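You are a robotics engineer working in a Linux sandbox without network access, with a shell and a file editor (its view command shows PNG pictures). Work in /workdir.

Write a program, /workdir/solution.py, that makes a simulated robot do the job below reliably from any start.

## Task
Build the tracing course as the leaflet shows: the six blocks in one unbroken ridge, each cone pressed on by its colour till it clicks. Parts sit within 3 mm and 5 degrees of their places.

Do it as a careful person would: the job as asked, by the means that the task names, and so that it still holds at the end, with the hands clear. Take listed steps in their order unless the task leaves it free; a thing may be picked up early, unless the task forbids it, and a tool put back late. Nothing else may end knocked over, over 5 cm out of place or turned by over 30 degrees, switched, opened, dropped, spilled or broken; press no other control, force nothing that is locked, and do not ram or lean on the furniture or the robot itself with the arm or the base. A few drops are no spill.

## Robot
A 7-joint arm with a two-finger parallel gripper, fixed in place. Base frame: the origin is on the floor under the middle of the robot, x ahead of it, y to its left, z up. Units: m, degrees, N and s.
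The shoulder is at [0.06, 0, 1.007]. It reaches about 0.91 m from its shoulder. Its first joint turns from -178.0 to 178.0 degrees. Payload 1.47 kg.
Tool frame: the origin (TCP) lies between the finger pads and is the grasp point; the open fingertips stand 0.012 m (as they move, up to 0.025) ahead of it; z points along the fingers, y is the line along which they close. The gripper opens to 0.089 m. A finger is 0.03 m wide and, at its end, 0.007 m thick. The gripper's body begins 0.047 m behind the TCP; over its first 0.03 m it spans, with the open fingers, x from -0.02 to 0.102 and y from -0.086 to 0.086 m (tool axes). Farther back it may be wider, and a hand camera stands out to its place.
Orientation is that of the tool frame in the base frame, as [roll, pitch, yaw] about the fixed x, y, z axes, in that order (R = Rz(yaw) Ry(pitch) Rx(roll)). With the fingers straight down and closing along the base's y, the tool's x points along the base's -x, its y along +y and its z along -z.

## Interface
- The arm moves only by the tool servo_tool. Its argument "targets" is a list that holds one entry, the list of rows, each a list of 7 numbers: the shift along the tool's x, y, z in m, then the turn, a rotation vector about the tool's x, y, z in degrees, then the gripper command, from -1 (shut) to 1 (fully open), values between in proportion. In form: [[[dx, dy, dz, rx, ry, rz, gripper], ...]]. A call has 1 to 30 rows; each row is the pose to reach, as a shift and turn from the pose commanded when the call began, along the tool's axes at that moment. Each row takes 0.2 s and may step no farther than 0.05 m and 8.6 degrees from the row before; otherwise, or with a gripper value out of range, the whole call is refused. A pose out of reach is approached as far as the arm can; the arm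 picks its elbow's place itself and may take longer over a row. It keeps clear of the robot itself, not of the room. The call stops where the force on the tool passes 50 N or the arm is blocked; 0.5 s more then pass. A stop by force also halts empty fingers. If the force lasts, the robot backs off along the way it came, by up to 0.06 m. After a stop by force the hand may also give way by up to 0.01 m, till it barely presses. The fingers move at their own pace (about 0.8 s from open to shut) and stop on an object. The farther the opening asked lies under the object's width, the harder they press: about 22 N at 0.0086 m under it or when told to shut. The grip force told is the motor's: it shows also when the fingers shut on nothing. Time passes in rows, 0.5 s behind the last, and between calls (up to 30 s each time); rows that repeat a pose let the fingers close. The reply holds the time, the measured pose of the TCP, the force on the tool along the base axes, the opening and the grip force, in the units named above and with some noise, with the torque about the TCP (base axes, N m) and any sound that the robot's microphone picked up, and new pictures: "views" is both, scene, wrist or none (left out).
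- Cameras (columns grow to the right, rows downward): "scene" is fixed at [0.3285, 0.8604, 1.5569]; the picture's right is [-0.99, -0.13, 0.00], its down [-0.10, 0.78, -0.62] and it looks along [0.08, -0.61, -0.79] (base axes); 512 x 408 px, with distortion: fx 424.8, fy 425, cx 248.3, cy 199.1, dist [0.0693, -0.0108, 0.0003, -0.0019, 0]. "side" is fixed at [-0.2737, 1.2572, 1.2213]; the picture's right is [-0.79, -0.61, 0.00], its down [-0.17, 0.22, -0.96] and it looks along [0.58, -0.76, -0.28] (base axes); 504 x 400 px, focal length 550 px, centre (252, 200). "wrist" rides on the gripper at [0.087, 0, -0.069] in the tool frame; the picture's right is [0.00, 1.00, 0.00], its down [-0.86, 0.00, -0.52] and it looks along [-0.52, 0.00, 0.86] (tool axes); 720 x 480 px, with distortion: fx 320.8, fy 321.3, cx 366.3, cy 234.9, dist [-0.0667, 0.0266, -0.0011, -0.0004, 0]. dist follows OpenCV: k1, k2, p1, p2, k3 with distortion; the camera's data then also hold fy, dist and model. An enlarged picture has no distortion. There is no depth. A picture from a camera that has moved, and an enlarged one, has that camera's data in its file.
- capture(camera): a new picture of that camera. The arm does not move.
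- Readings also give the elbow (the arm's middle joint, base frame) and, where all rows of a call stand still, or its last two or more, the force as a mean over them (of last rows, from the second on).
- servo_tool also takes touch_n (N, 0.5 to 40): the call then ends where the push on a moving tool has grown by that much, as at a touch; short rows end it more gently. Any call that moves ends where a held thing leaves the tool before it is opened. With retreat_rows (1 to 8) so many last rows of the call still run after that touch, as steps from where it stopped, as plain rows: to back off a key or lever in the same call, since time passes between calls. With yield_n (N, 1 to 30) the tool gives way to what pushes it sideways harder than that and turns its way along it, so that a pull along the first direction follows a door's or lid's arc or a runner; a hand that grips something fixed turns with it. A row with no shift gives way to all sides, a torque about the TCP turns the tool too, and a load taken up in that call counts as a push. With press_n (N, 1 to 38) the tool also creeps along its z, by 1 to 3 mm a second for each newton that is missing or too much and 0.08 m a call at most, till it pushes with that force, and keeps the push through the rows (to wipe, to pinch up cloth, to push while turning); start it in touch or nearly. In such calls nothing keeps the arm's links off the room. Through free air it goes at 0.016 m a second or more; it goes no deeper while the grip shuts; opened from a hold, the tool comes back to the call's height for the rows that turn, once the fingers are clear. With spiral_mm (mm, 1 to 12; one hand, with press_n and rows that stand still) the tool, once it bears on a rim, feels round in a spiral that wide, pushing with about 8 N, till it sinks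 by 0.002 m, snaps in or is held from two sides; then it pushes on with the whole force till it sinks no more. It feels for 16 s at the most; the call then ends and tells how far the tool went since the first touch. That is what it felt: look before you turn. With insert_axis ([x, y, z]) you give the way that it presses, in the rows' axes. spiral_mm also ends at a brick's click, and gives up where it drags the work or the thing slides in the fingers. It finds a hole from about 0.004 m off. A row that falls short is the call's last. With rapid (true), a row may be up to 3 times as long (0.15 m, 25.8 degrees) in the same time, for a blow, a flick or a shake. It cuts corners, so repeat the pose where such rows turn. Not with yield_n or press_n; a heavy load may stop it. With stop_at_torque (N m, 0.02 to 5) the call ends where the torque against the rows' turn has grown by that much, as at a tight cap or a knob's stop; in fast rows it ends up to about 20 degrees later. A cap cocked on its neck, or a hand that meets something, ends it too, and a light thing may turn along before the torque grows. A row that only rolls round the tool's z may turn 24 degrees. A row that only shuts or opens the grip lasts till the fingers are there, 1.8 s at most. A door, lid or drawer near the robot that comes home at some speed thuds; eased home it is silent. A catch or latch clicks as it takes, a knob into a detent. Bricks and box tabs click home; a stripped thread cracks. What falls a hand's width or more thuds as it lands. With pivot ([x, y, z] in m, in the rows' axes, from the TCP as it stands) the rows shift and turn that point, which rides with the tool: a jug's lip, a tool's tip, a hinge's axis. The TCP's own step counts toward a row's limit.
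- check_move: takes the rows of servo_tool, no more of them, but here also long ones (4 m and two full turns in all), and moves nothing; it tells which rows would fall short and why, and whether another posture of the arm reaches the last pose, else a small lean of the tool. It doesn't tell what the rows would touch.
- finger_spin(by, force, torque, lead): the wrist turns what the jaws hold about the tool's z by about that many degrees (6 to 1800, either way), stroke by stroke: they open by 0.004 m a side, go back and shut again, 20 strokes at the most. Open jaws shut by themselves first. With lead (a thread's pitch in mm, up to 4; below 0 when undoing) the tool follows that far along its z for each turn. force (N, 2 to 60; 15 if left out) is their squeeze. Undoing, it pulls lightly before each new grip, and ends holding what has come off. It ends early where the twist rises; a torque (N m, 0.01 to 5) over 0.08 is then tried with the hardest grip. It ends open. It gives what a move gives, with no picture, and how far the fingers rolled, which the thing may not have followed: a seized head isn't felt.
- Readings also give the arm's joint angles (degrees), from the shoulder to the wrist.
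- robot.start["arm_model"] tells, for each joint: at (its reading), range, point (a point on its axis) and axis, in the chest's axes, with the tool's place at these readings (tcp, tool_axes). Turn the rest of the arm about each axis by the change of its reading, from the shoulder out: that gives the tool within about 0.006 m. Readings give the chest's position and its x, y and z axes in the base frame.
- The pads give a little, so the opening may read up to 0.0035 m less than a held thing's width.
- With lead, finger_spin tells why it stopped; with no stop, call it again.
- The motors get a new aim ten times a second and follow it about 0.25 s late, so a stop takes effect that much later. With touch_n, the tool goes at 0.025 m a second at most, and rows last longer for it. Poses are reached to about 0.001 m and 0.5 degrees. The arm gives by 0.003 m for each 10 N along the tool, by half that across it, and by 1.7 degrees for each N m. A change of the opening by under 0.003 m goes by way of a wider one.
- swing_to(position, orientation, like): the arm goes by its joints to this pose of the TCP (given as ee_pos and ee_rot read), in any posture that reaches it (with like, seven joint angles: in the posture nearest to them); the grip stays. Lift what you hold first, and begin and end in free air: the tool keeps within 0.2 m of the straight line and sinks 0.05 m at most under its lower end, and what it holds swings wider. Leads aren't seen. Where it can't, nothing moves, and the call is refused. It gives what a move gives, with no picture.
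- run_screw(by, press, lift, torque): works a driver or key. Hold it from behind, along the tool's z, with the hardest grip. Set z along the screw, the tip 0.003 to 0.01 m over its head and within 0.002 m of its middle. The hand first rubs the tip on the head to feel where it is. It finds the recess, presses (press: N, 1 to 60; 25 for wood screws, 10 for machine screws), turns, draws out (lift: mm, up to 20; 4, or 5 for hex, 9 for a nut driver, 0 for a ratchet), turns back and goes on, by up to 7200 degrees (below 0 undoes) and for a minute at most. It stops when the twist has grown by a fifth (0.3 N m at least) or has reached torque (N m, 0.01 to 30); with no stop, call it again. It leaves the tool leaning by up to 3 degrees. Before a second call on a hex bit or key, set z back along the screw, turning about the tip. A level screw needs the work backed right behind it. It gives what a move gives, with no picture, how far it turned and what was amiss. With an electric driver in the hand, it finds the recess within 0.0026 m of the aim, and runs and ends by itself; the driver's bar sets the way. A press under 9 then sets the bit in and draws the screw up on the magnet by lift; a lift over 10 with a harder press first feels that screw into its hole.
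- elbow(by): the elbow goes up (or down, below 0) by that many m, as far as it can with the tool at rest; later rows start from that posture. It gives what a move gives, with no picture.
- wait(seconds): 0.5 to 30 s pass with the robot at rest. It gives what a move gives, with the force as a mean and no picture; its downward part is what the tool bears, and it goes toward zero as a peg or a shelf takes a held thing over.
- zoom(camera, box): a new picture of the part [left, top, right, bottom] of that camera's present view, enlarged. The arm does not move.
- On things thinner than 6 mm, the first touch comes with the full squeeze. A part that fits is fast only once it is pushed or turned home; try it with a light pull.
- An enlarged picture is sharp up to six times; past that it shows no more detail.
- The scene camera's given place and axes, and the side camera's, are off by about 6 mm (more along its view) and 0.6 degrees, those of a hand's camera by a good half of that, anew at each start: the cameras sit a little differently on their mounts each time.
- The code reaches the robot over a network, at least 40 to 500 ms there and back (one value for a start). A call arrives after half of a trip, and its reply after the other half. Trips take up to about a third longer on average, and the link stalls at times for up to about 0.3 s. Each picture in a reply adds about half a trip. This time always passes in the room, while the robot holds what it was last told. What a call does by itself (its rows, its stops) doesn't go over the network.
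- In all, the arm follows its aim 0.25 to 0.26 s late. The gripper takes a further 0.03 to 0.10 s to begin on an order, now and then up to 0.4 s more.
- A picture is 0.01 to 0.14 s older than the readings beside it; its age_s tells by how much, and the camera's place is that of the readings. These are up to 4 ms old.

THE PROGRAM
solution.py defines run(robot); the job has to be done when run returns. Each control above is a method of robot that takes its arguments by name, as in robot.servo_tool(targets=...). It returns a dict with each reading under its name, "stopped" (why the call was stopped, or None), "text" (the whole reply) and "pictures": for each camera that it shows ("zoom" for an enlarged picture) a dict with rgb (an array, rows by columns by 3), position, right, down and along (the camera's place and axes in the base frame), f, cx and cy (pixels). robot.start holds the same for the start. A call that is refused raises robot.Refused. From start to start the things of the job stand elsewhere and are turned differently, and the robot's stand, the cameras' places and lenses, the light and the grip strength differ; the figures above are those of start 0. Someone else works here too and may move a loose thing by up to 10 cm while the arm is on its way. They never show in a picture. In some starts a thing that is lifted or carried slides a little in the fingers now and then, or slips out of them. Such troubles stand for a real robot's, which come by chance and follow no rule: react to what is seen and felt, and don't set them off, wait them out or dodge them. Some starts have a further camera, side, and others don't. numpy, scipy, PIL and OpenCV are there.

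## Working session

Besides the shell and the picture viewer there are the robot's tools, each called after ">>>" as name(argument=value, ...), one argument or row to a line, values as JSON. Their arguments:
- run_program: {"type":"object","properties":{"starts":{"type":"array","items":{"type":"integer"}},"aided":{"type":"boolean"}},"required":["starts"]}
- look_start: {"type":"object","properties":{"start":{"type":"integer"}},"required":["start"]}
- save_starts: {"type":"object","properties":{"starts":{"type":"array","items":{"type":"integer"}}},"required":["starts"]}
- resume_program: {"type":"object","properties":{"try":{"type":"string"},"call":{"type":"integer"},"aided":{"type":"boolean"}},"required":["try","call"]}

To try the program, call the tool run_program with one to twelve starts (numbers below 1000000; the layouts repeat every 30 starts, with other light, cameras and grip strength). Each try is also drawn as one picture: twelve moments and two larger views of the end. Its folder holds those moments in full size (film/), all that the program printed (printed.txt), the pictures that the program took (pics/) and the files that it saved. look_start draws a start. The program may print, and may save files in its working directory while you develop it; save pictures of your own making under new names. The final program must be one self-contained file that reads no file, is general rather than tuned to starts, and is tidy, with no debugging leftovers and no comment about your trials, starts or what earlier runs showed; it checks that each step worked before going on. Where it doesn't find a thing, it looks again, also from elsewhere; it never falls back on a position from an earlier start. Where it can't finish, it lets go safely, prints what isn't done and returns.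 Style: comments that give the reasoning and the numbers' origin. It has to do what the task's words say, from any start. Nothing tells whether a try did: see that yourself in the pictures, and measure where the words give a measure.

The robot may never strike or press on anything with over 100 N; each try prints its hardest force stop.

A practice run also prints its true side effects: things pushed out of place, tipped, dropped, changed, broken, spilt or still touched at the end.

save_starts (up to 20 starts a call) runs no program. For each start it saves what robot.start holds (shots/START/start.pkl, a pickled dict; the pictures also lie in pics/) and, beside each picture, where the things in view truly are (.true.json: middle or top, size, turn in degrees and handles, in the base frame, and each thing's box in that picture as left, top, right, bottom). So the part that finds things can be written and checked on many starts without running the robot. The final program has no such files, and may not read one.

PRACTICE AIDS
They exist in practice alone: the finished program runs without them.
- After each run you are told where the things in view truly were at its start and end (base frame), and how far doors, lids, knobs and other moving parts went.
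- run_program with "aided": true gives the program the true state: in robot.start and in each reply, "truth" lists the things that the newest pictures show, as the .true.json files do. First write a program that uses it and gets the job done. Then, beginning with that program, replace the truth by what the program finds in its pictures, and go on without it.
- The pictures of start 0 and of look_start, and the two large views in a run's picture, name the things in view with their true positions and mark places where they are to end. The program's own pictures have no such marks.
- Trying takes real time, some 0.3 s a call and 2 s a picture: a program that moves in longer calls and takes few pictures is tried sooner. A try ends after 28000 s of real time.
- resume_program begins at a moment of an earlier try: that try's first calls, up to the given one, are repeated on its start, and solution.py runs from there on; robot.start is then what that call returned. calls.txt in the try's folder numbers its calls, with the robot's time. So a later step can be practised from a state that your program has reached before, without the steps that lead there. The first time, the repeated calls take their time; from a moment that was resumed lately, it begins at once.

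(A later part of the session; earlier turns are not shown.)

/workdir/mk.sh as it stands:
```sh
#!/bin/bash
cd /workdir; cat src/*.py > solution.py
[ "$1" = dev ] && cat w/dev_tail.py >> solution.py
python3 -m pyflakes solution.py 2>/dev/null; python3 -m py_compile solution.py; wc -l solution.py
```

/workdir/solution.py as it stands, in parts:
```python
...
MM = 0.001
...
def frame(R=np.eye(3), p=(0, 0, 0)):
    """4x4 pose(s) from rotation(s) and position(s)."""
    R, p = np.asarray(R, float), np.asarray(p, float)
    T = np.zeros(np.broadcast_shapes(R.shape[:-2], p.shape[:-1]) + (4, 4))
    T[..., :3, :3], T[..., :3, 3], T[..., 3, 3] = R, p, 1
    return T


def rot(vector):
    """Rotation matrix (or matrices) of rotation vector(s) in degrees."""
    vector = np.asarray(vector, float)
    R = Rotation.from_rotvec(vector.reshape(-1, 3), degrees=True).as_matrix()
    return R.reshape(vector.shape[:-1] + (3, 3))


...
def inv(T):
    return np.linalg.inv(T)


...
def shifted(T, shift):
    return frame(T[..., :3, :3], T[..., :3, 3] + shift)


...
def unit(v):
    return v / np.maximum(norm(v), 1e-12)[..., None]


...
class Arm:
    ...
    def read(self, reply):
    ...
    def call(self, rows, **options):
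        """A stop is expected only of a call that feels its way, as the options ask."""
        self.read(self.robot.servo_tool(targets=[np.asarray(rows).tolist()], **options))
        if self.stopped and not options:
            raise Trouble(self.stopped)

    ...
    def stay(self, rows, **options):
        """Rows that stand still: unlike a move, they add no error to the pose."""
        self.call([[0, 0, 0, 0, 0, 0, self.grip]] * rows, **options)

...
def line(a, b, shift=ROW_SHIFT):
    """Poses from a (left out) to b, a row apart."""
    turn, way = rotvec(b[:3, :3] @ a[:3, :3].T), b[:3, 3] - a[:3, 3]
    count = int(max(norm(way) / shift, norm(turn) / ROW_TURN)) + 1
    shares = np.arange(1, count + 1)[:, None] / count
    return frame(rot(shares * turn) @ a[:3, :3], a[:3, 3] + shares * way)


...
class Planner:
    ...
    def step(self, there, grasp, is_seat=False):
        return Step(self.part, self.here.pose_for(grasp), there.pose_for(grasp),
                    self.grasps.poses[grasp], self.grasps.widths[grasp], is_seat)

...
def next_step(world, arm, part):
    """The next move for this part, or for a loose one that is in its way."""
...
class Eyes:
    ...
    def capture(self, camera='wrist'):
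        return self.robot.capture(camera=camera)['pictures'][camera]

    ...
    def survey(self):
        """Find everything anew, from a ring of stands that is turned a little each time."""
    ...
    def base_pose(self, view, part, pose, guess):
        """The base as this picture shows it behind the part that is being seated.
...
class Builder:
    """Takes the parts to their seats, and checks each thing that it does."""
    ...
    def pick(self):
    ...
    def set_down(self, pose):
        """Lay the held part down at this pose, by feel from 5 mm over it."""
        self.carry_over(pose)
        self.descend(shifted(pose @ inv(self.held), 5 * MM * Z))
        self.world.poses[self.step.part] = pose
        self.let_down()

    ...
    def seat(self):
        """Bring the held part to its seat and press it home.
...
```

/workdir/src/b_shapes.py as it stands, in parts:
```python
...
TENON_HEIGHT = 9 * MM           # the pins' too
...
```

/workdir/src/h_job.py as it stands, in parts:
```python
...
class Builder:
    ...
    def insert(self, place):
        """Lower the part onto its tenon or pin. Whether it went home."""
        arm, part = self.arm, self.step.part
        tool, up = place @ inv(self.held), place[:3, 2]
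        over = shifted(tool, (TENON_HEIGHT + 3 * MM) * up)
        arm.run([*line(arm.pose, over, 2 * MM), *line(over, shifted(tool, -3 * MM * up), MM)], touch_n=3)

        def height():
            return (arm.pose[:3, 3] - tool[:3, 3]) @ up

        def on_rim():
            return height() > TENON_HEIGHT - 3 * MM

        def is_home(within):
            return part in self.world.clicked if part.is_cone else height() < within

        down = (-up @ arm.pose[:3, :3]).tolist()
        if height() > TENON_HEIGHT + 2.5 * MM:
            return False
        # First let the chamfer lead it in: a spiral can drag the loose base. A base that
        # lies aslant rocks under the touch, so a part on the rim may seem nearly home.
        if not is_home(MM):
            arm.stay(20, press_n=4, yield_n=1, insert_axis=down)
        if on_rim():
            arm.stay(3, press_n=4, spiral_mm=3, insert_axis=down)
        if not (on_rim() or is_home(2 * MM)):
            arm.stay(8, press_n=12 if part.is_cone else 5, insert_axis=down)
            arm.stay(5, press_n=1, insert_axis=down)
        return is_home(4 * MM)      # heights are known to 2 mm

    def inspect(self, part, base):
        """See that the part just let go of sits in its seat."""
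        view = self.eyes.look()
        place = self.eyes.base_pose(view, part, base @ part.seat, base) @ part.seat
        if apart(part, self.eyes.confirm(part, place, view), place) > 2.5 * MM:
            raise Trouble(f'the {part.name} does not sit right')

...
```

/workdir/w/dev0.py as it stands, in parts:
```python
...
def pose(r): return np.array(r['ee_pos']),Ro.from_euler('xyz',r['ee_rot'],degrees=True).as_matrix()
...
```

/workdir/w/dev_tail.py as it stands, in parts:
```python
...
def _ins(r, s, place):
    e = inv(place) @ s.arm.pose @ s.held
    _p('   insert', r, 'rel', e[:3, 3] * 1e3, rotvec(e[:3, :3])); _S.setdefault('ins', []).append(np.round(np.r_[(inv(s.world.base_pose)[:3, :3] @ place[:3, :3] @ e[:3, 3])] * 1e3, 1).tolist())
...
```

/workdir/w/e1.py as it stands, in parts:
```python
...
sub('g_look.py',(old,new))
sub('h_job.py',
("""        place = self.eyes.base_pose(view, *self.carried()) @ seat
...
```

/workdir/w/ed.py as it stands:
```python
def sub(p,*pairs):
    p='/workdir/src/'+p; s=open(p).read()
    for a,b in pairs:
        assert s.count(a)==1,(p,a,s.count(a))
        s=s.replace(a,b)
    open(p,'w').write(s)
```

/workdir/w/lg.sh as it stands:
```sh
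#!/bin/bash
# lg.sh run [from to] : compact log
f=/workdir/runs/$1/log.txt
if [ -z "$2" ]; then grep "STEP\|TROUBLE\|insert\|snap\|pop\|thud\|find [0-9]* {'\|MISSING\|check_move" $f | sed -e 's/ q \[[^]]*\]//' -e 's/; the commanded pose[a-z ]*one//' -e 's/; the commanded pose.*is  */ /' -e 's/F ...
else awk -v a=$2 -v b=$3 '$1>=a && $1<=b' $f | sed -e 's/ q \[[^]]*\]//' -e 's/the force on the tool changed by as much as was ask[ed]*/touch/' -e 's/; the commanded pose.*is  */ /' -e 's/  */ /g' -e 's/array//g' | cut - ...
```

>>> resume_program(
  try="033_start71",
  call=254,
)

```text
start 71: the program ran to its end; ended at 492 s after 3 calls; force stops 0; side effects: course finish is still touched; picture: runs/034_start71/film.png
truly, at the start (base frame, m): course base middle [0.368, 0.514, 0.757], turned -150.0 degrees; ramp block middle [0.52, 0.113, 0.757], turned 105.0 degrees; arch block middle [0.56, 0.457, 0.775], turned -40.0 degrees; step block middle [0.41, 0.387, 0.777], turned -130.0 degrees; hollow block middle [0.717, 0.264, 0.751], turned -122.0 degrees; peak block middle [0.33, 0.267, 0.769], turned -5.0 degrees; wave block middle [0.58, 0.373, 0.769], turned -99.0 degrees; start cone middle [0.527, 0.542, 0.774], turned -53.0 degrees; finish cone middle [0.476, 0.181, 0.774], turned 65.0 degrees; course kit board middle [0.51, 0.356, 0.746], turned -48.0 degrees
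truly, at the end (base frame, m): course base middle [0.368, 0.514, 0.757], turned -150.0 degrees; ramp block middle [0.444, 0.557, 0.779], turned -150.0 degrees; arch block middle [0.413, 0.54, 0.783], turned -150.0 degrees; step block middle [0.382, 0.523, 0.784], turned -150.0 degrees; hollow block middle [0.352, 0.505, 0.782], turned -150.0 degrees; peak block middle [0.321, 0.488, 0.785], turned -150.0 degrees; wave block middle [0.291, 0.47, 0.771], turned -150.0 degrees; start cone middle [0.474, 0.575, 0.786], turned -8.0 degrees; finish cone middle [0.26, 0.467, 0.775], turned 25.0 degrees; yellow plug middle [0.284, 0.675, 0.746], turned 34.0 degrees; yellow plug middle [0.308, 0.699, 0.746], turned 3.0 degrees; red plug middle [0.333, 0.724, 0.746], turned -39.0 degrees; course kit board middle [0.51, 0.356, 0.746], turned -48.0 degrees; red plug middle [0.358, 0.749, 0.746], turned 41.0 degrees; yellow lead middle [0.212, 0.77, 0.742]; white plug middle [0.383, 0.774, 0.746], turned -19.0 degrees
start [254.5 468.7 811.8] [-173.3, 0.5, -152.2] [0.6, 1.8, 4.2] [0.01, -0.02, -0.02] 482.2 None None
yield 8 [254.5 471.  805.4] [-173.4, 0.6, -151.9] [-1.6, -1.7, 9.4] [0.0, 0.02, 0.03] 484.8 None None
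yield 12 [254.9 470.6 805.3] [-173.5, 0.9, -151.9] [-1.7, -0.2, 11.9] [0.04, -0.09, 0.01] 488.4 None None
yield 20 [253.5 466.5 803.9] [-174.0, 1.4, -151.7] [-2.2, -0.6, 19.0] [0.16, -0.04, 0.02] 491.9 None None
```

```bash
cd /workdir && cat > w/x_click.py <<'E'

np.set_printoptions(precision=1, suppress=True, linewidth=200)
def x_insert(self, place):
    arm, part = self.arm, self.step.part
    true = place
    m = [[4, 0, 0], [0, 4, 0]][part.colour == 'green']
    place = frame(rot(self.world.base_pose[:3, :3] @ m) @ place[:3, :3], place[:3, 3])
    tool, up = place @ inv(self.held), place[:3, 2]
    over = shifted(tool, (TENON_HEIGHT + 3 * MM) * up)
    arm.run([*line(arm.pose, over, 2 * MM), *line(over, shifted(tool, -3 * MM * up), MM)], touch_n=3)
    def show(tag):
        e = inv(self.world.base_pose) @ arm.pose @ self.held
        print(part.name, tag, (e[:3, 3] - part.seat[:3, 3]) * 1e3, e[:2, 2] * 57.3, 'CLICK' if part in self.world.clicked else '', (arm.stopped or '')[:50])
        return part in self.world.clicked
    height = lambda: (arm.pose[:3, 3] - tool[:3, 3]) @ up
    down = (-up @ arm.pose[:3, :3]).tolist()
    if show('touch'): return True
    arm.stay(20, press_n=4, yield_n=1, insert_axis=down)
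    if show('yield4'): return True
    if height() > 6 * MM:
        arm.stay(3, press_n=4, spiral_mm=3, insert_axis=down)
        if show('spiral'): return True
    arm.stay(8, press_n=12, insert_axis=down)
    if show('press12'): return True
    arm.stay(15, press_n=12, yield_n=1, insert_axis=down)
    if show('yield12'): return True
    turns = np.radians(np.arange(0, 451, 30))
    rows = [[0, 0, 0, *(rot(np.degrees(a) * np.array(down)) @ unit(np.cross(down, X)) * min(3, 1 + i)), arm.grip] for i, a in enumerate(turns)] + [[0] * 6 + [arm.grip]] * 2
    arm.call(rows, press_n=6, insert_axis=down, pivot=self.held[:3, 3].tolist())
    show('wobble')
    return True
Builder.insert = x_insert
Builder.inspect = lambda *a: None
def run(robot):
    b = Builder(robot); b.eyes.survey()
    for part in b.world.parts[-2:]:
        while True:
            b.step = next_step(b.world, b.arm, part); b.pick()
            if b.step.is_seat: b.seat(); break
            b.set_down(b.step.end)
E
cat src/*.py w/x_click.py > solution.py; grep -n "def make_parts" -A45 src/b_shapes.py | head -70
```

```text
186:def make_parts():
187-    """The parts in the leaflet's order. Neighbours' ends are of equal height."""
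188-    u = np.linspace(0, 1, 13)
189-    bulge, ripple = np.sin(np.pi * u), np.sin(2 * np.pi * u)
190-    ridges = [('ramp', [0, 1], [18, 34]),
191-              ('arch', u, 34 - 8 * u + 14.5 * bulge),
192-              ('step', [0, 0.42, 0.58, 1], [26, 26, 50, 50]),
193-              ('hollow', u, 50 - 8 * u - 15.5 * bulge),
194-              ('peak', [0, 0.34, 1], [42, 58, 30]),
195-              ('wave', u, 30 - 8 * u + 5.5 * ripple)]
196-    blocks = [make_block(name, x, shares, heights)
197-              for x, (name, shares, heights) in zip(TENON_X, ridges)]
198-    return blocks + [make_cone('green', GREEN, -PIN_X), make_cone('red', RED, PIN_X)]
199-
200-
201-def make_base():
202-    """Origin in the middle of the plate's top; the colour patches lie toward -y."""
203-    base = Shape(pitch=3 * MM)
204-    top = rectangle(BASE_LENGTH, BASE_WIDTH)
205-    base.piece([top, top - Z * BASE_THICK])
206-    rim = rectangle(BASE_LENGTH - 0.6 * MM, BASE_WIDTH - 0.6 * MM)      # its edges are rounded
207-    for a, b in zip(rim, np.roll(rim, -1, 0)):
208-        out = unit(np.cross(b - a, Z))
209-        base.edge(a, b, out, Z, out)
210-        # A near edge counts only where the side below it shows broadly enough not
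211-        # to blur with it.
212-        base.edge(a, b, out, Z, 0.5 * Z - out)
213-    for x in TENON_X:
214-        shoulder = rectangle(18 * MM, 10 * MM, 7.3 * MM, x)
215-        base.piece([shoulder, shoulder * [1, 1, 0], rectangle(15 * MM, 7 * MM, TENON_HEIGHT, x)])
216-        base.marking(shoulder, BRIGHT)
217-    base.pitch = 1.5 * MM           # the patches are the crispest edges: weigh them more
218-    for x, mix in ((-PIN_X, GREEN), (PIN_X, RED)):
219-        base.piece([circle(4 * MM, z, x, 8) for z in (0, TENON_HEIGHT)])
220-        base.marking(rectangle(22 * MM, 14 * MM, 0, x, -22 * MM), mix)
221-    return base
222-
223-
224-@lru_cache
225-def make_course(base, parts):
226-    """The base with these parts in their seats, as one shape."""
227-    course = Shape()
228-    for shape, shift in [(base, 0), *((part, part.seat[:3, 3]) for part in parts)]:
229-        edges, stripes = shape.edges.copy(), shape.stripes.copy()
230-        edges[:, 0] += shift
231-        stripes[:, 0] += shift
```

>>> run_program(
  starts=[94,82,91],
  aided=true,
)

```text
start 94: the program ran to its end; ended at 189 s after 88 calls; force stops 0; side effects: none; picture: runs/035_start94/film.png
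truly, at the start (base frame, m): course base middle [0.35, -0.35, 0.763], turned -180.0 degrees; ramp block middle [0.159, -0.312, 0.751], turned -93.0 degrees; arch block middle [0.392, -0.455, 0.775], turned -172.0 degrees; step block middle [0.572, -0.335, 0.751], turned 131.0 degrees; hollow block middle [0.162, -0.487, 0.77], turned 177.0 degrees; peak block middle [0.392, -0.242, 0.781], turned 6.0 degrees; wave block middle [0.254, -0.492, 0.769], turned -60.0 degrees; start cone middle [0.459, -0.438, 0.774], turned 97.0 degrees; finish cone middle [0.316, -0.2, 0.774], turned 0.0 degrees; course kit board middle [0.35, -0.35, 0.746], turned -180.0 degrees; course leaflet middle [0.428, -0.655, 0.873], turned -175.0 degrees
truly, at the end (base frame, m): course base middle [0.35, -0.35, 0.763], turned -180.0 degrees; ramp block middle [0.159, -0.312, 0.751], turned -93.0 degrees; arch block middle [0.392, -0.455, 0.775], turned -172.0 degrees; step block middle [0.572, -0.335, 0.751], turned 131.0 degrees; hollow block middle [0.162, -0.487, 0.77], turned 177.0 degrees; peak block middle [0.392, -0.242, 0.781], turned 6.0 degrees; wave block middle [0.254, -0.492, 0.769], turned -60.0 degrees; start cone middle [0.473, -0.35, 0.786], turned 158.0 degrees; finish cone middle [0.227, -0.35, 0.786], turned -9.0 degrees; course kit board middle [0.35, -0.35, 0.746], turned -180.0 degrees; course leaflet middle [0.428, -0.655, 0.873], turned -175.0 degrees
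green cone touch [-1.1  1.4  5.8] [4.1 0.1]  stopped in row 11: the force on the tool changed b
green cone yield4 [-1.5  1.7 -1. ] [3.3 0.1] CLICK 
red cone touch [-0.5 -1.1  0.1] [ 0.1 -4.1]  stopped in row 17: the force on the tool changed b
red cone yield4 [-0.6 -1.  -1.8] [ 0.5 -2.3] CLICK

start 82: the program ran to its end; ended at 144 s after 70 calls; force stops 0; side effects: none; picture: runs/035_start82/film.png
truly, at the start (base frame, m): course base middle [0.3, -0.35, 0.763], turned -180.0 degrees; ramp block middle [0.18, -0.42, 0.769], turned 167.0 degrees; arch block middle [0.342, -0.455, 0.775], turned -172.0 degrees; step block middle [0.426, -0.266, 0.777], turned -72.0 degrees; hollow block middle [0.104, -0.487, 0.765], turned 19.0 degrees; peak block middle [0.357, -0.26, 0.781], turned 67.0 degrees; wave block middle [0.299, -0.528, 0.762], turned -79.0 degrees; start cone middle [0.42, -0.462, 0.774], turned -180.0 degrees; finish cone middle [0.282, -0.269, 0.774], turned 9.0 degrees; course kit board middle [0.3, -0.35, 0.746], turned -180.0 degrees; course leaflet middle [0.352, -0.664, 0.873], turned 178.0 degrees
truly, at the end (base frame, m): course base middle [0.3, -0.35, 0.763], turned -180.0 degrees; ramp block middle [0.18, -0.42, 0.769], turned 167.0 degrees; arch block middle [0.342, -0.455, 0.775], turned -172.0 degrees; step block middle [0.426, -0.266, 0.777], turned -72.0 degrees; hollow block middle [0.104, -0.487, 0.765], turned 19.0 degrees; peak block middle [0.357, -0.26, 0.781], turned 67.0 degrees; wave block middle [0.299, -0.528, 0.762], turned -79.0 degrees; start cone middle [0.423, -0.35, 0.786], turned -128.0 degrees; finish cone middle [0.177, -0.35, 0.786], turned 3.0 degrees; course kit board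 middle [0.3, -0.35, 0.746], turned 180.0 degrees; course leaflet middle [0.352, -0.664, 0.873], turned 178.0 degrees
green cone touch [ 0.7  0.2 10.2] [3.8 0.1]  stopped in row 7: the force on the tool changed by
green cone yield4 [ 0.8  0.5 10. ] [ 3.9 -0.1]  
green cone spiral [ 2.1  1.3 -0. ] [ 2.9 -0.2] CLICK stopped in row 3: it sank and bears again, or is h
red cone touch [ 0.9 -0.7  9.3] [ 0.1 -4.5]  stopped in row 8: the force on the tool changed by
red cone yield4 [ 0.  -0.2  0.4] [ 0.3 -2.1] CLICK

start 91: the program ran to its end; ended at 123 s after 60 calls; force stops 0; side effects: none; picture: runs/035_start91/film.png
truly, at the start (base frame, m): course base middle [0.497, 0.405, 0.763], turned -94.0 degrees; ramp block middle [0.34, 0.289, 0.769], turned -67.0 degrees; arch block middle [0.605, 0.439, 0.775], turned -86.0 degrees; step block middle [0.394, 0.619, 0.751], turned -65.0 degrees; hollow block middle [0.639, 0.317, 0.777], turned -57.0 degrees; peak block middle [0.364, 0.478, 0.781], turned 91.0 degrees; wave block middle [0.674, 0.362, 0.757], turned 91.0 degrees; start cone middle [0.564, 0.504, 0.774], turned 158.0 degrees; finish cone middle [0.346, 0.357, 0.774], turned 85.0 degrees
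truly, at the end (base frame, m): course base middle [0.497, 0.405, 0.763], turned -94.0 degrees; ramp block middle [0.34, 0.289, 0.769], turned -67.0 degrees; arch block middle [0.605, 0.439, 0.775], turned -86.0 degrees; step block middle [0.394, 0.619, 0.751], turned -65.0 degrees; hollow block middle [0.639, 0.317, 0.777], turned -57.0 degrees; peak block middle [0.364, 0.478, 0.781], turned 91.0 degrees; wave block middle [0.674, 0.362, 0.757], turned 91.0 degrees; start cone middle [0.507, 0.528, 0.786], turned -115.0 degrees; finish cone middle [0.488, 0.283, 0.786], turned 147.0 degrees; course kit board middle [0.497, 0.405, 0.746], turned -94.0 degrees; course leaflet middle [0.823, 0.453, 0.873], turned -97.0 degrees
green cone touch [1.  1.1 8.8] [ 3.6 -0.1]  stopped in row 10: the force on the tool changed b
green cone yield4 [-1.3  0.5 -1.2] [ 3.8 -0.2] CLICK 
red cone touch [-0.6 -1.3  8.6] [-0.  -3.9]  stopped in row 9: the force on the tool changed by
red cone yield4 [-1.4  0.7 -1. ] [ 0.3 -2.2] CLICK
```

```bash
cd /workdir && python3 - <<'E'
s=open('w/x_click.py').read()
s=s.replace("    true = place\n","    if not part.is_cone: return _ins(self, place)\n")
s=s.replace("    m = [[4, 0, 0], [0, 4, 0]][part.colour == 'green']\n    place = frame(rot(self.world.base_pose[:3, :3] @ m) @ place[:3, :3], place[:3, 3])\n","")
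s=s.replace("        return part in self.world.clicked\n","        if part not in self.world.clicked:\n            T = {t['name']: t for t in arm.robot.capture(camera='wrist')['truth']}\n            print('     ', [(T[n]['centre'], T[n]['tilt']) for n in ('course base', 'start cone' if part.colour == 'green' else 'finish cone', 'wave block') if n in T])\n        return part in self.world.clicked\n")
s=s[:s.index("Builder.insert = x_insert")]+"_ins = Builder.insert\nBuilder.insert = x_insert\n"
open('w/x_click2.py','w').write(s)
E
cat src/*.py w/x_click2.py > solution.py
```

```text
(no output)
```

>>> run_program(
  starts=[71,41,11],
  aided=true,
)

```text
start 71: the program ran to its end; ended at 557 s after 320 calls; force stops 0; side effects: none; picture: runs/036_start71/film.png
truly, at the start (base frame, m): course base middle [0.368, 0.514, 0.757], turned -150.0 degrees; ramp block middle [0.52, 0.113, 0.757], turned 105.0 degrees; arch block middle [0.56, 0.457, 0.775], turned -40.0 degrees; step block middle [0.41, 0.387, 0.777], turned -130.0 degrees; hollow block middle [0.717, 0.264, 0.751], turned -122.0 degrees; peak block middle [0.33, 0.267, 0.769], turned -5.0 degrees; wave block middle [0.58, 0.373, 0.769], turned -99.0 degrees; start cone middle [0.527, 0.542, 0.774], turned -53.0 degrees; finish cone middle [0.476, 0.181, 0.774], turned 65.0 degrees; course kit board middle [0.51, 0.356, 0.746], turned -48.0 degrees
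truly, at the end (base frame, m): course base middle [0.368, 0.515, 0.757], turned -150.0 degrees; ramp block middle [0.443, 0.559, 0.778], turned -150.0 degrees; arch block middle [0.413, 0.541, 0.783], turned -150.0 degrees; step block middle [0.382, 0.524, 0.784], turned -151.0 degrees; hollow block middle [0.352, 0.507, 0.783], turned -151.0 degrees; peak block middle [0.321, 0.49, 0.785], turned -150.0 degrees; wave block middle [0.291, 0.472, 0.772], turned -150.0 degrees; start cone middle [0.473, 0.576, 0.785], turned -24.0 degrees; finish cone middle [0.26, 0.454, 0.776], turned 21.0 degrees; course kit board middle [0.51, 0.355, 0.746], turned -48.0 degrees; course leaflet middle [0.668, 0.631, 0.873], turned -52.0 degrees; yellow plug middle [0.284, 0.675, 0.746], turned 34.0 degrees; yellow plug middle [0.308, 0.699, 0.746], turned 3.0 degrees; red plug middle [0.333, 0.724, 0.746], turned -39.0 degrees
Looking again: something is in the way.
green cone touch [ 0.2 -0.5  9.5] [-0.   0.1]  stopped in row 9: the force on the tool changed by
      [([0.368, 0.515, 0.757], 7), ([0.474, 0.579, 0.793], 4), ([0.29, 0.473, 0.773], 7)]
green cone yield4 [ 1.3 -0.  -0.1] [0.2 0.1]  
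      [([0.368, 0.515, 0.757], 9), ([0.473, 0.578, 0.783], 4), ([0.29, 0.474, 0.773], 9)]
green cone press12 [ 1.  -1.9 -1.8] [0.3 0.2]  
      [([0.367, 0.517, 0.758], 14), ([0.473, 0.579, 0.782], 4), ([0.289, 0.477, 0.775], 14)]
green cone yield12 [ 1.2 -1.6 -1.8] [1.4 0.6]  
      [([0.367, 0.517, 0.758], 14), ([0.473, 0.579, 0.782], 4), ([0.289, 0.477, 0.775], 14)]
green cone wobble [ 1.5 -1.4 -1. ] [1.3 0.7]  
      [([0.368, 0.516, 0.758], 12), ([0.473, 0.578, 0.783], 4), ([0.289, 0.476, 0.774], 12)]
green cone touch [-0.7  0.3 11.4] [0.  0.1]  stopped in row 8: the force on the tool changed by
      [([0.368, 0.515, 0.757], 7), ([0.473, 0.58, 0.793], 6), ([0.29, 0.473, 0.773], 7)]
green cone yield4 [0.6 1.7 1.9] [-0.3 -0.6] CLICK 
red cone touch [ 0.2  0.3 -0.2] [-0.2  0.1]  stopped in row 19: the force on the tool changed b
      [([0.368, 0.515, 0.757], 4), ([0.26, 0.456, 0.777], 6), ([0.291, 0.472, 0.772], 4)]
red cone yield4 [ 0.8  0.7 -2. ] [-0.   0.2]  
      [([0.368, 0.514, 0.757], 3), ([0.26, 0.455, 0.775], 6), ([0.292, 0.471, 0.771], 3)]
red cone press12 [ 0.5  0.7 -2.3] [0.1 0.3]  
      [([0.368, 0.514, 0.757], 3), ([0.261, 0.455, 0.775], 6), ([0.292, 0.47, 0.771], 3)]
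red cone yield12 [ 0.3  1.1 -2.5] [1.1 1. ]  
      [([0.368, 0.514, 0.757], 3), ([0.26, 0.454, 0.775], 6), ([0.292, 0.47, 0.771], 3)]
red cone wobble [ 0.6  0.4 -1.5] [0.9 1.3] CLICK 
All parts are in place.

start 41: the program ran to its end; ended at 452 s after 247 calls; force stops 0; side effects: none; picture: runs/036_start41/film.png
truly, at the start (base frame, m): course base middle [0.368, 0.514, 0.757], turned -150.0 degrees; ramp block middle [0.52, 0.113, 0.757], turned 105.0 degrees; arch block middle [0.56, 0.457, 0.775], turned -40.0 degrees; step block middle [0.41, 0.387, 0.777], turned -130.0 degrees; hollow block middle [0.717, 0.264, 0.751], turned -122.0 degrees; peak block middle [0.33, 0.267, 0.769], turned -5.0 degrees; wave block middle [0.58, 0.373, 0.769], turned -99.0 degrees; start cone middle [0.527, 0.542, 0.774], turned -53.0 degrees; finish cone middle [0.476, 0.181, 0.774], turned 65.0 degrees; course kit board middle [0.51, 0.356, 0.746], turned -48.0 degrees; yellow plug middle [0.284, 0.675, 0.746], turned 34.0 degrees; yellow plug middle [0.308, 0.699, 0.746], turned 3.0 degrees; red plug middle [0.333, 0.724, 0.746], turned -39.0 degrees
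truly, at the end (base frame, m): course base middle [0.368, 0.514, 0.757], turned -150.0 degrees; ramp block middle [0.443, 0.559, 0.778], turned -150.0 degrees; arch block middle [0.413, 0.541, 0.783], turned -150.0 degrees; step block middle [0.382, 0.524, 0.784], turned -150.0 degrees; hollow block middle [0.351, 0.507, 0.783], turned -150.0 degrees; peak block middle [0.321, 0.489, 0.785], turned -150.0 degrees; wave block middle [0.291, 0.472, 0.772], turned -150.0 degrees; start cone middle [0.473, 0.576, 0.785], turned -25.0 degrees; finish cone middle [0.26, 0.454, 0.776], turned 48.0 degrees; course kit board middle [0.51, 0.356, 0.746], turned -48.0 degrees
green cone touch [-0.  -0.2  5.3] [ 0.  -0.2]  stopped in row 12: the force on the tool changed b
      [([0.368, 0.515, 0.757], 7), ([0.472, 0.577, 0.79], 4), ([0.291, 0.473, 0.773], 7)]
green cone yield4 [-0.4  0.6 -0.4] [-0.7 -1.4] CLICK 
red cone touch [-1.5  0.4 -0.4] [-0.5 -0.3] CLICK stopped in row 20: the force on the tool changed b
All parts are in place.

start 11: the program ran to its end; ended at 519 s after 281 calls; force stops 0; side effects: none; picture: runs/036_start11/film.png
truly, at the start (base frame, m): course base middle [0.368, 0.514, 0.757], turned -150.0 degrees; ramp block middle [0.52, 0.113, 0.757], turned 105.0 degrees; arch block middle [0.56, 0.457, 0.775], turned -40.0 degrees; step block middle [0.41, 0.387, 0.777], turned -130.0 degrees; hollow block middle [0.717, 0.264, 0.751], turned -122.0 degrees; peak block middle [0.33, 0.267, 0.769], turned -5.0 degrees; wave block middle [0.58, 0.373, 0.769], turned -99.0 degrees; start cone middle [0.527, 0.542, 0.774], turned -53.0 degrees; finish cone middle [0.476, 0.181, 0.774], turned 65.0 degrees; course kit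 board middle [0.51, 0.356, 0.746], turned -48.0 degrees
truly, at the end (base frame, m): course base middle [0.368, 0.514, 0.757], turned -150.0 degrees; ramp block middle [0.443, 0.558, 0.778], turned -150.0 degrees; arch block middle [0.413, 0.541, 0.783], turned -150.0 degrees; step block middle [0.382, 0.524, 0.784], turned -150.0 degrees; hollow block middle [0.352, 0.507, 0.783], turned -150.0 degrees; peak block middle [0.321, 0.49, 0.785], turned -150.0 degrees; wave block middle [0.291, 0.472, 0.772], turned -150.0 degrees; start cone middle [0.473, 0.576, 0.785], turned -2.0 degrees; finish cone middle [0.26, 0.454, 0.776], turned 25.0 degrees; course kit board middle [0.51, 0.356, 0.746], turned -48.0 degrees; course leaflet middle [0.668, 0.631, 0.873], turned -52.0 degrees; yellow plug middle [0.284, 0.675, 0.746], turned 34.0 degrees; yellow plug middle [0.308, 0.699, 0.746], turned 3.0 degrees
Looking again: the hollow block does not sit right.
green cone touch [ 0.6 -0.3  8.2] [ 0.1 -0. ]  stopped in row 11: the force on the tool changed b
      [([0.368, 0.515, 0.757], 7), ([0.474, 0.578, 0.793], 5), ([0.29, 0.474, 0.773], 7)]
green cone yield4 [ 0.7 -1.8  4.8] [-0.1 -0. ]  
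      [([0.367, 0.517, 0.758], 14), ([0.473, 0.579, 0.79], 5), ([0.289, 0.478, 0.775], 14)]
green cone press12 [ 2.  -0.7 -2. ] [-0.4 -0.4] CLICK 
red cone touch [0.1 0.4 2.9] [-0.  0.]  stopped in row 13: the force on the tool changed b
      [([0.368, 0.514, 0.757], 3), ([0.26, 0.454, 0.781], 4), ([0.291, 0.471, 0.771], 3)]
red cone yield4 [-0.2 -0.5 -2.8] [0.2 0.2] CLICK 
All parts are in place.
```

```bash
cd /workdir && echo "stage that gave the snap:" && cat runs/031_*/log.txt runs/033_*/log.txt | grep -w snap | grep -o "{[^}]*}" | sort | uniq -c; echo "plain presses:"; grep -H "'press_n': \(5\|12\)}" runs/031_*/log.txt runs/033_*/log.txt | sed -e 's/ q \[[^]]*\]//' -e 's/  */ /g' -e 's|runs/||' -e 's|/log.txt||' | cut -c1-170; echo; ./w/lg.sh 033_start83 209 250 | grep -v judge | cut -c1-150
```

```text
stage that gave the snap:
      2 {'press_n': 12}
     20 {'press_n': 4, 'spiral_mm': 3}
     12 {'press_n': 4, 'yield_n': 1}
     10 {'touch_n': 3}
plain presses:
031_start70: 74.5 #38 servo 8 {'press_n': 5} [ 379.4 -376.2 808.9] F [-1.4 1.6 4.4] gap 0.0221 L 0 0 miss [ 0.3 -0.2 -0.1] 0.1 
031_start92: 396.7 #197 servo 8 {'press_n': 12} [487.6 401.1 796.5] F [-6.2 -5.7 10.4] gap 0.0186 L 0 0 miss [ 0.2 -0.3 -3.7] 0.6 snap
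031_start93: 83.2 #41 servo 8 {'press_n': 5} [ 381.7 -364.7 797.3] F [-1.2 1.1 3.9] gap 0.022 L 0 0 miss [ 0.5 -0.5 -3.2] 0.2 
031_start93: 182.5 #104 servo 8 {'press_n': 5} [ 263.2 -358.9 803.5] F [-2.4 -1. 3.9] gap 0.0221 L 0 0 miss [-0.2 0.3 -3.1] 0.0 
031_start96: 107.0 #56 servo 8 {'press_n': 5} [ 436.2 -352.5 805.1] F [-1.5 -2.8 3.1] gap 0.0218 L 0 0 miss [ 0.1 0. -3.3] 0.1 
031_start96: 140.9 #78 servo 8 {'press_n': 5} [ 403.3 -353. 805.6] F [-0.7 0.3 4.9] gap 0.022 L 0 0 miss [0. 0. 0.] 0.1 
031_start96: 281.3 #162 servo 8 {'press_n': 5} [ 322.1 -353. 804.4] F [-0.5 0.3 4.9] gap 0.022 L 0 0 miss [ 0.1 -0.2 0. ] 0.0 
031_start97: 362.4 #201 servo 8 {'press_n': 12} [484.1 128.9 785.9] F [-1.6 -3.6 8. ] gap 0.0191 L 0 0 miss [ 0.4 -0.8 -8.7] 0.1 snap
031_start98: 120.2 #59 servo 8 {'press_n': 5} [ 390.1 -336.1 804.3] F [-2.1 3.3 4.8] gap 0.0222 L 0 0 miss [-0.1 0.2 -0.8] 0.3 
033_start71: 447.6 #243 servo 8 {'press_n': 12} [256.4 454. 787.8] F [-3. -2.8 11. ] gap 0.0187 L 0 0 miss [ 0.2 0. -0.3] 0.1 
033_start71: 460.6 #249 servo 8 {'press_n': 12} [256.3 453.8 787.6] F [-2.3 -2.7 11. ] gap 0.0187 L 0 0 miss [ 0.1 -0.1 -0.2] 0.3 
033_start71: 473.6 #255 servo 8 {'press_n': 12} [256.4 454. 787.6] F [-1.7 -3. 11.6] gap 0.0187 L 0 0 miss [ 0.2 0. -0.4] 0.1 
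033_start79: 134.3 #60 servo 8 {'press_n': 5} [535.5 354.9 805.7] F [-0.5 0.4 4.5] gap 0.0218 L 0 0 miss [0.1 0. 0. ] 0.0 
033_start80: 74.2 #37 servo 8 {'press_n': 5} [429.7 221.7 802. ] F [-0.2 1.8 2. ] gap 0.0221 L 0 0 miss [-0.6 0.1 -7.8] 0.0 

 209.6 #88 servo 5 [ 193.2 -436.7 867.3] F [-0.5 0.2 -0.2] gap 0.0324 L 65 0 miss [ 0.2 0.9 -1.6] 0.1 
 209.6 STEP ramp block seat 70 -17 22
 215.1 #90 servo 16 [ 158.5 -441.3 866.8] F [-0.2 0.3 -0.3] gap 0.0324 L 35 90 miss [ 0.7 -2.1 1.5] 0.4 
 215.1 view 16
 215.1 confirm ramp block moved [0.6 2.3 0.4] [0.1 0. 0.5] err [-0.4 1. 1.3] tilt 90/90
 218.9 #92 servo 11 {'touch_n': 4} [ 157.3 -436.7 823.8] F [ 0.4 -0.1 0.3] gap 0.0324 L 43 0 miss [-1.2 0.6 -0.4] 0.3 
 221.4 #93 servo 8 {'touch_n': 4} [ 159.5 -436.5 797.3] F [0.5 0.1 1.1] gap 0.0324 L 28 0 miss [1. 0.7 1.1] 0.3 
 223.4 #94 servo 5 {'touch_n': 4} [ 157.8 -437.8 785.2] F [ 0.8 0.5 -0.8] gap 0.0324 L 11 0 miss [-0.7 -0.6 -1. ] 0.6 
 224.9 #95 servo 2 [ 157.9 -437.7 785.4] F [-0. -0.1 -0.1] gap 0.022 L 0 0 miss [0.1 0.1 0.2] 0.1 
 226.4 #96 servo 2 [ 158.1 -436.4 805.4] F [-0.4 0.4 -0.7] gap 0.022 L 20 0 miss [0.2 1.2 0.1] 0.1 
 230.8 #98 servo 15 [ 25.4 -361.4 833.5] F [ 0.1 -0.1 -0.4] gap 0.022 L 155 87 miss [-0.2 -0.7 -0.8] 0.3 
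 230.8 view 17
 230.8 held (([-3.8, 1.1, -0.6]), ([ 1. , -4.8, 0.9]), 'err [ 2.5 -0.4 2.6] tilt 1/2')
 230.8 base [-0.9 -1.1 -0.2] [ 0.1 -0. 0. ]
 234.0 #100 servo 6 {'touch_n': 4} [ 24.8 -360.7 816.6] F [ 0.5 -0.7 0. ] gap 0.022 L 17 5 miss [ 0.6 0.1 -0.3] 0.4 
 235.7 #101 servo 4 {'touch_n': 4} [ 25.2 -361.1 807.6] F [-0.2 -0.2 0. ] gap 0.022 L 10 0 miss [0.9 0. 0.7] 0.2 
 235.7 view 18
 235.7 held (([ 0.1, -0.2, -0.2]), ([0.1, 0.4, 0.2]), 'err [ 1.9 -0. 2.6] tilt 4/7')
 235.7 base [-0.2 -0.3 -0.2] [ 0.1 -0. 0. ]
 238.8 #103 servo 20 {'touch_n': 3} [ 23.3 -362.5 801.9] F [-0.4 0.3 0. ] gap 0.022 stopped in row 6: touch 
 238.8 insert False rel [-1.5 -0.4 11.5] [ 0.1 0. -0.2]
 240.3 #104 servo 3 {'touch_n': 8} [ 24.7 -362.4 806.5] F [0.1 0.7 0.3] gap 0.022 L 5 0 miss [ 0.4 -0.8 0.1] 0.4 
 240.3 view 19
 240.3 held (([-0.1, -0.1, 0.3]), ([ 0.3, 0. , -0. ]), 'err [ 2.1 -0.5 2.4] tilt 3/6')
 240.3 base [ 0.2 0.1 -0.1] [ 0.1 -0. 0. ]
 243.2 #106 servo 20 {'touch_n': 3} [ 24.9 -360.3 802.4] F [ 0.2 -0.1 0.7] gap 0.022 stopped in row 5: touch 
 243.2 insert False rel [ 0.1 1.1 11.9] [-0.1 0.2 -0.2]
 244.7 #107 servo 3 {'touch_n': 8} [ 25.6 -362.1 807.5] F [-0.7 0.8 -0.2] gap 0.022 L 4 0 miss [ 0.9 -0.7 0.9] 0.2 
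 244.7 view 20
 244.7 held (([-0.1, -0.1, 0.2]), ([0.2, 0.1, 0. ]), 'err [ 1.9 -0.2 2.2] tilt 4/7')
 244.7 base [-0.1 0. -0.2] [ 0.1 -0. -0. ]
 247.4 #109 servo 19 {'touch_n': 3} [ 24.8 -360.8 802.1] F [-0.4 -0.4 1. ] gap 0.022 stopped in row 5: touch 
 247.4 insert False rel [-0.1 0.4 11.6] [-0.2 0. 0.2]
 249.0 #110 servo 3 {'touch_n': 8} [ 24.7 -360.5 806.4] F [ 0.5 -0.3 -0.2] gap 0.022 L 4 0 miss [-0.1 0.8 -0.1] 0.6 
 249.0 TROUBLE the ramp block does not go home
```

```bash
cd /workdir && t=$(grep "spiral" runs/033_start82/log.txt | head -1 | awk '{print $1}'); ./w/lg.sh 033_start82 $(python3 -c "print($t-32, $t+4)") | grep -v judge | cut -c1-170; echo; t=$(grep "insert" runs/033_start78/log.txt | tail -1 | awk '{print $1}'); ./w/lg.sh 033_start78 $(python3 -c "print($t-16, $t+4)") | grep -v judge | cut -c1-170
```

```text
 291.7 #150 servo 8 {'touch_n': 4} [ 208.6 -348.2 853.3] F [-0.7 0.1 -0.7] gap 0.0223 L 28 1 miss [-0.3 0.3 -0.7] 0.4 
 294.0 #151 servo 8 {'touch_n': 4} [ 208.3 -348.7 826. ] F [ 0.2 0.5 -0.2] gap 0.0223 L 27 0 miss [-0.6 -0.1 0. ] 0.1 
 295.8 #152 servo 5 {'touch_n': 4} [ 209.2 -348.7 815.5] F [-0.1 0.2 -0.3] gap 0.0223 L 10 0 miss [ 0.3 0. -0.5] 0.1 
 295.8 view 30
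 295.8 held (([ 0.4, -0. , -0.3]), ([0. , 0.3, 0.1]), 'err [-0.7 -1.1 2.6] tilt 0/0')
 295.8 base [ 0.1 -0.1 -0.6] [-0. 0. -0.1]
 298.8 #154 servo 19 {'touch_n': 3} [ 210.7 -348.9 808.8] F [-0.3 0.1 0.3] gap 0.0223 stopped in row 8: touch 
 303.6 #155 servo 20 {'press_n': 4, 'yield_n': 1} [ 210.4 -349.4 805.8] F [-0.9 -0.8 3.1] gap 0.0223 L 0 0 miss [-0.3 -0.5 -3. ] 0.1 
 322.3 #156 servo 3 {'press_n': 4, 'spiral_mm': 3} [ 209.7 -348.1 800.3] F [0.5 0.1 3.4] gap 0.0223 stopped in row 3: it sank and bears again, or is held from two sides; 
 322.3 insert True rel [ 1.7 -0.6 1.1] [-0.1 0.3 -0.6]
 323.7 #157 servo 2 [ 209.7 -348. 800.3] F [0.1 0.2 0. ] gap 0.032 L 0 0 miss [0. 0.1 0. ] 0.1 
 325.4 #158 servo 5 [ 209.3 -347.5 870. ] F [-0.1 0.2 -0.3] gap 0.032 L 69 0 miss [-0.4 0.1 0.4] 0.1 
 325.4 view 31
 325.4 base [-0.1 -1.2 0.3] [-0.2 0. -0.3]
 325.4 confirm wave block moved [-0.7 0.4 0.5] [ 0.3 1.5 -0.1] err [ 1.4 -0.6 2. ] tilt 1/0
 325.4 STEP green cone seat 0 0 19

 355.9 #206 servo 18 [ 224.1 -334.9 854. ] F [ 0.2 -1.1 -0.4] gap 0.0189 L 62 119 miss [ 0.6 -0.4 -0.2] 0.3 
 355.9 view 40
 355.9 held (([-0.5, 0. , 0.1]), ([-0.2, 0.1, -0. ]), 'err [ 1.4 -0. -0.7] tilt 0/1')
 355.9 base [-0.4 0.1 -0.4] [ 0.1 -0. 0.1]
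 357.6 #208 servo 3 {'touch_n': 4} [ 219.4 -334.4 850.7] F [ 0.2 0.6 -0.2] gap 0.0189 L 5 0 miss [-1. -0.2 -0.3] 0.4 
 359.8 #209 servo 8 {'touch_n': 4} [ 220.6 -334.3 823.3] F [ 0.3 -0.8 0.6] gap 0.0189 L 28 0 miss [0.2 0.1 0.3] 0.4 
 361.3 #210 servo 5 {'touch_n': 4} [ 220.7 -334.5 814. ] F [-0.4 -0.4 -0.9] gap 0.0189 L 10 0 miss [ 0.3 -0.1 1. ] 0.3 
 361.3 view 41
 361.3 held (([ 0. , -0.1, 0.1]), ([0.2, 0.1, 0. ]), 'err [ 1. 0.2 -0.9] tilt 1/1')
 361.3 base [ 0. -0.2 -0.5] [-0. 0. 0.1]
 364.0 #212 servo 19 {'touch_n': 3} [ 223.7 -334.1 804.6] F [ 0.2 -0.1 -0.3] gap 0.0189 stopped in row 9: touch 
 368.6 #213 servo 20 {'press_n': 4, 'yield_n': 1} [ 223.6 -329.5 796.5] F [0.4 0.2 2.4] gap 0.0189 L 0 0 miss [-0.1 4.6 -8.1] 0.6 snap
 368.6 insert True rel [ 0.4 5. -0.1] [ 0.4 -0.2 0.1]
 370.1 #214 servo 2 [ 223.6 -329.6 796.5] F [ 0. 0. -0.1] gap 0.0287 L 0 0 miss [ 0. -0.1 0. ] 0.1 
 371.7 #215 servo 5 [ 222.8 -330.6 867. ] F [-0.6 0.7 0.5] gap 0.0287 L 69 0 miss [-0.8 -0.8 1.5] 0.1 
 371.7 view 42
 371.7 base [ 0.1 -5. 0.4] [ 0.1 -0. -1.3]
 371.7 confirm red cone moved [0. 0.1 0. ] [ 0.5 -0.2 -2.6] err [ 0.5 -0.6 0.1] tilt 0/0
```

```bash
cd /workdir/w && python3 - <<'E'
from ed import sub
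sub('h_job.py',("""        if height() > TENON_HEIGHT + 2.5 * MM:
            return False
""","""        if height() > TENON_HEIGHT + 4.5 * MM:      # too high to be the rim
            return False
"""),("""            arm.stay(8, press_n=12 if part.is_cone else 5, insert_axis=down)
""","""            arm.stay(8, press_n=12 if part.is_cone else 5, insert_axis=down)
            if part.is_cone and part not in self.world.clicked:
                self.sway(down)
"""),("""    def inspect(self, part, base):
""","""    def sway(self, down):
        \"\"\"Press on, leaning 3 degrees to every side: a cone must be square on its pin to click.\"\"\"
        leans = [*rot(np.outer(range(0, 361, 30), down)) @ (3 * Y), np.zeros(3), np.zeros(3)]
        self.arm.call([[0, 0, 0, *lean, self.arm.grip] for lean in leans],
                      press_n=6, insert_axis=down, pivot=self.held[:3, 3].tolist())

    def inspect(self, part, base):
"""))
E
cd .. && sed -n '/def insert/,/def inspect/p' src/h_job.py && ./mk.sh dev
```

```text
    def insert(self, place):
        """Lower the part onto its tenon or pin. Whether it went home."""
        arm, part = self.arm, self.step.part
        tool, up = place @ inv(self.held), place[:3, 2]
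        over = shifted(tool, (TENON_HEIGHT + 3 * MM) * up)
        arm.run([*line(arm.pose, over, 2 * MM), *line(over, shifted(tool, -3 * MM * up), MM)], touch_n=3)

        def height():
            return (arm.pose[:3, 3] - tool[:3, 3]) @ up

        def on_rim():
            return height() > TENON_HEIGHT - 3 * MM

        def is_home(within):
            return part in self.world.clicked if part.is_cone else height() < within

        down = (-up @ arm.pose[:3, :3]).tolist()
        if height() > TENON_HEIGHT + 4.5 * MM:      # too high to be the rim
            return False
        # First let the chamfer lead it in: a spiral can drag the loose base. A base that
        # lies aslant rocks under the touch, so a part on the rim may seem nearly home.
        if not is_home(MM):
            arm.stay(20, press_n=4, yield_n=1, insert_axis=down)
        if on_rim():
            arm.stay(3, press_n=4, spiral_mm=3, insert_axis=down)
        if not (on_rim() or is_home(2 * MM)):
            arm.stay(8, press_n=12 if part.is_cone else 5, insert_axis=down)
            if part.is_cone and part not in self.world.clicked:
                self.sway(down)
            arm.stay(5, press_n=1, insert_axis=down)
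        return is_home(4 * MM)      # heights are known to 2 mm

    def sway(self, down):
        """Press on, leaning 3 degrees to every side: a cone must be square on its pin to click."""
        leans = [*rot(np.outer(range(0, 361, 30), down)) @ (3 * Y), np.zeros(3), np.zeros(3)]
        self.arm.call([[0, 0, 0, *lean, self.arm.grip] for lean in leans],
                      press_n=6, insert_axis=down, pivot=self.held[:3, 3].tolist())

    def inspect(self, part, base):
2062 solution.py
```

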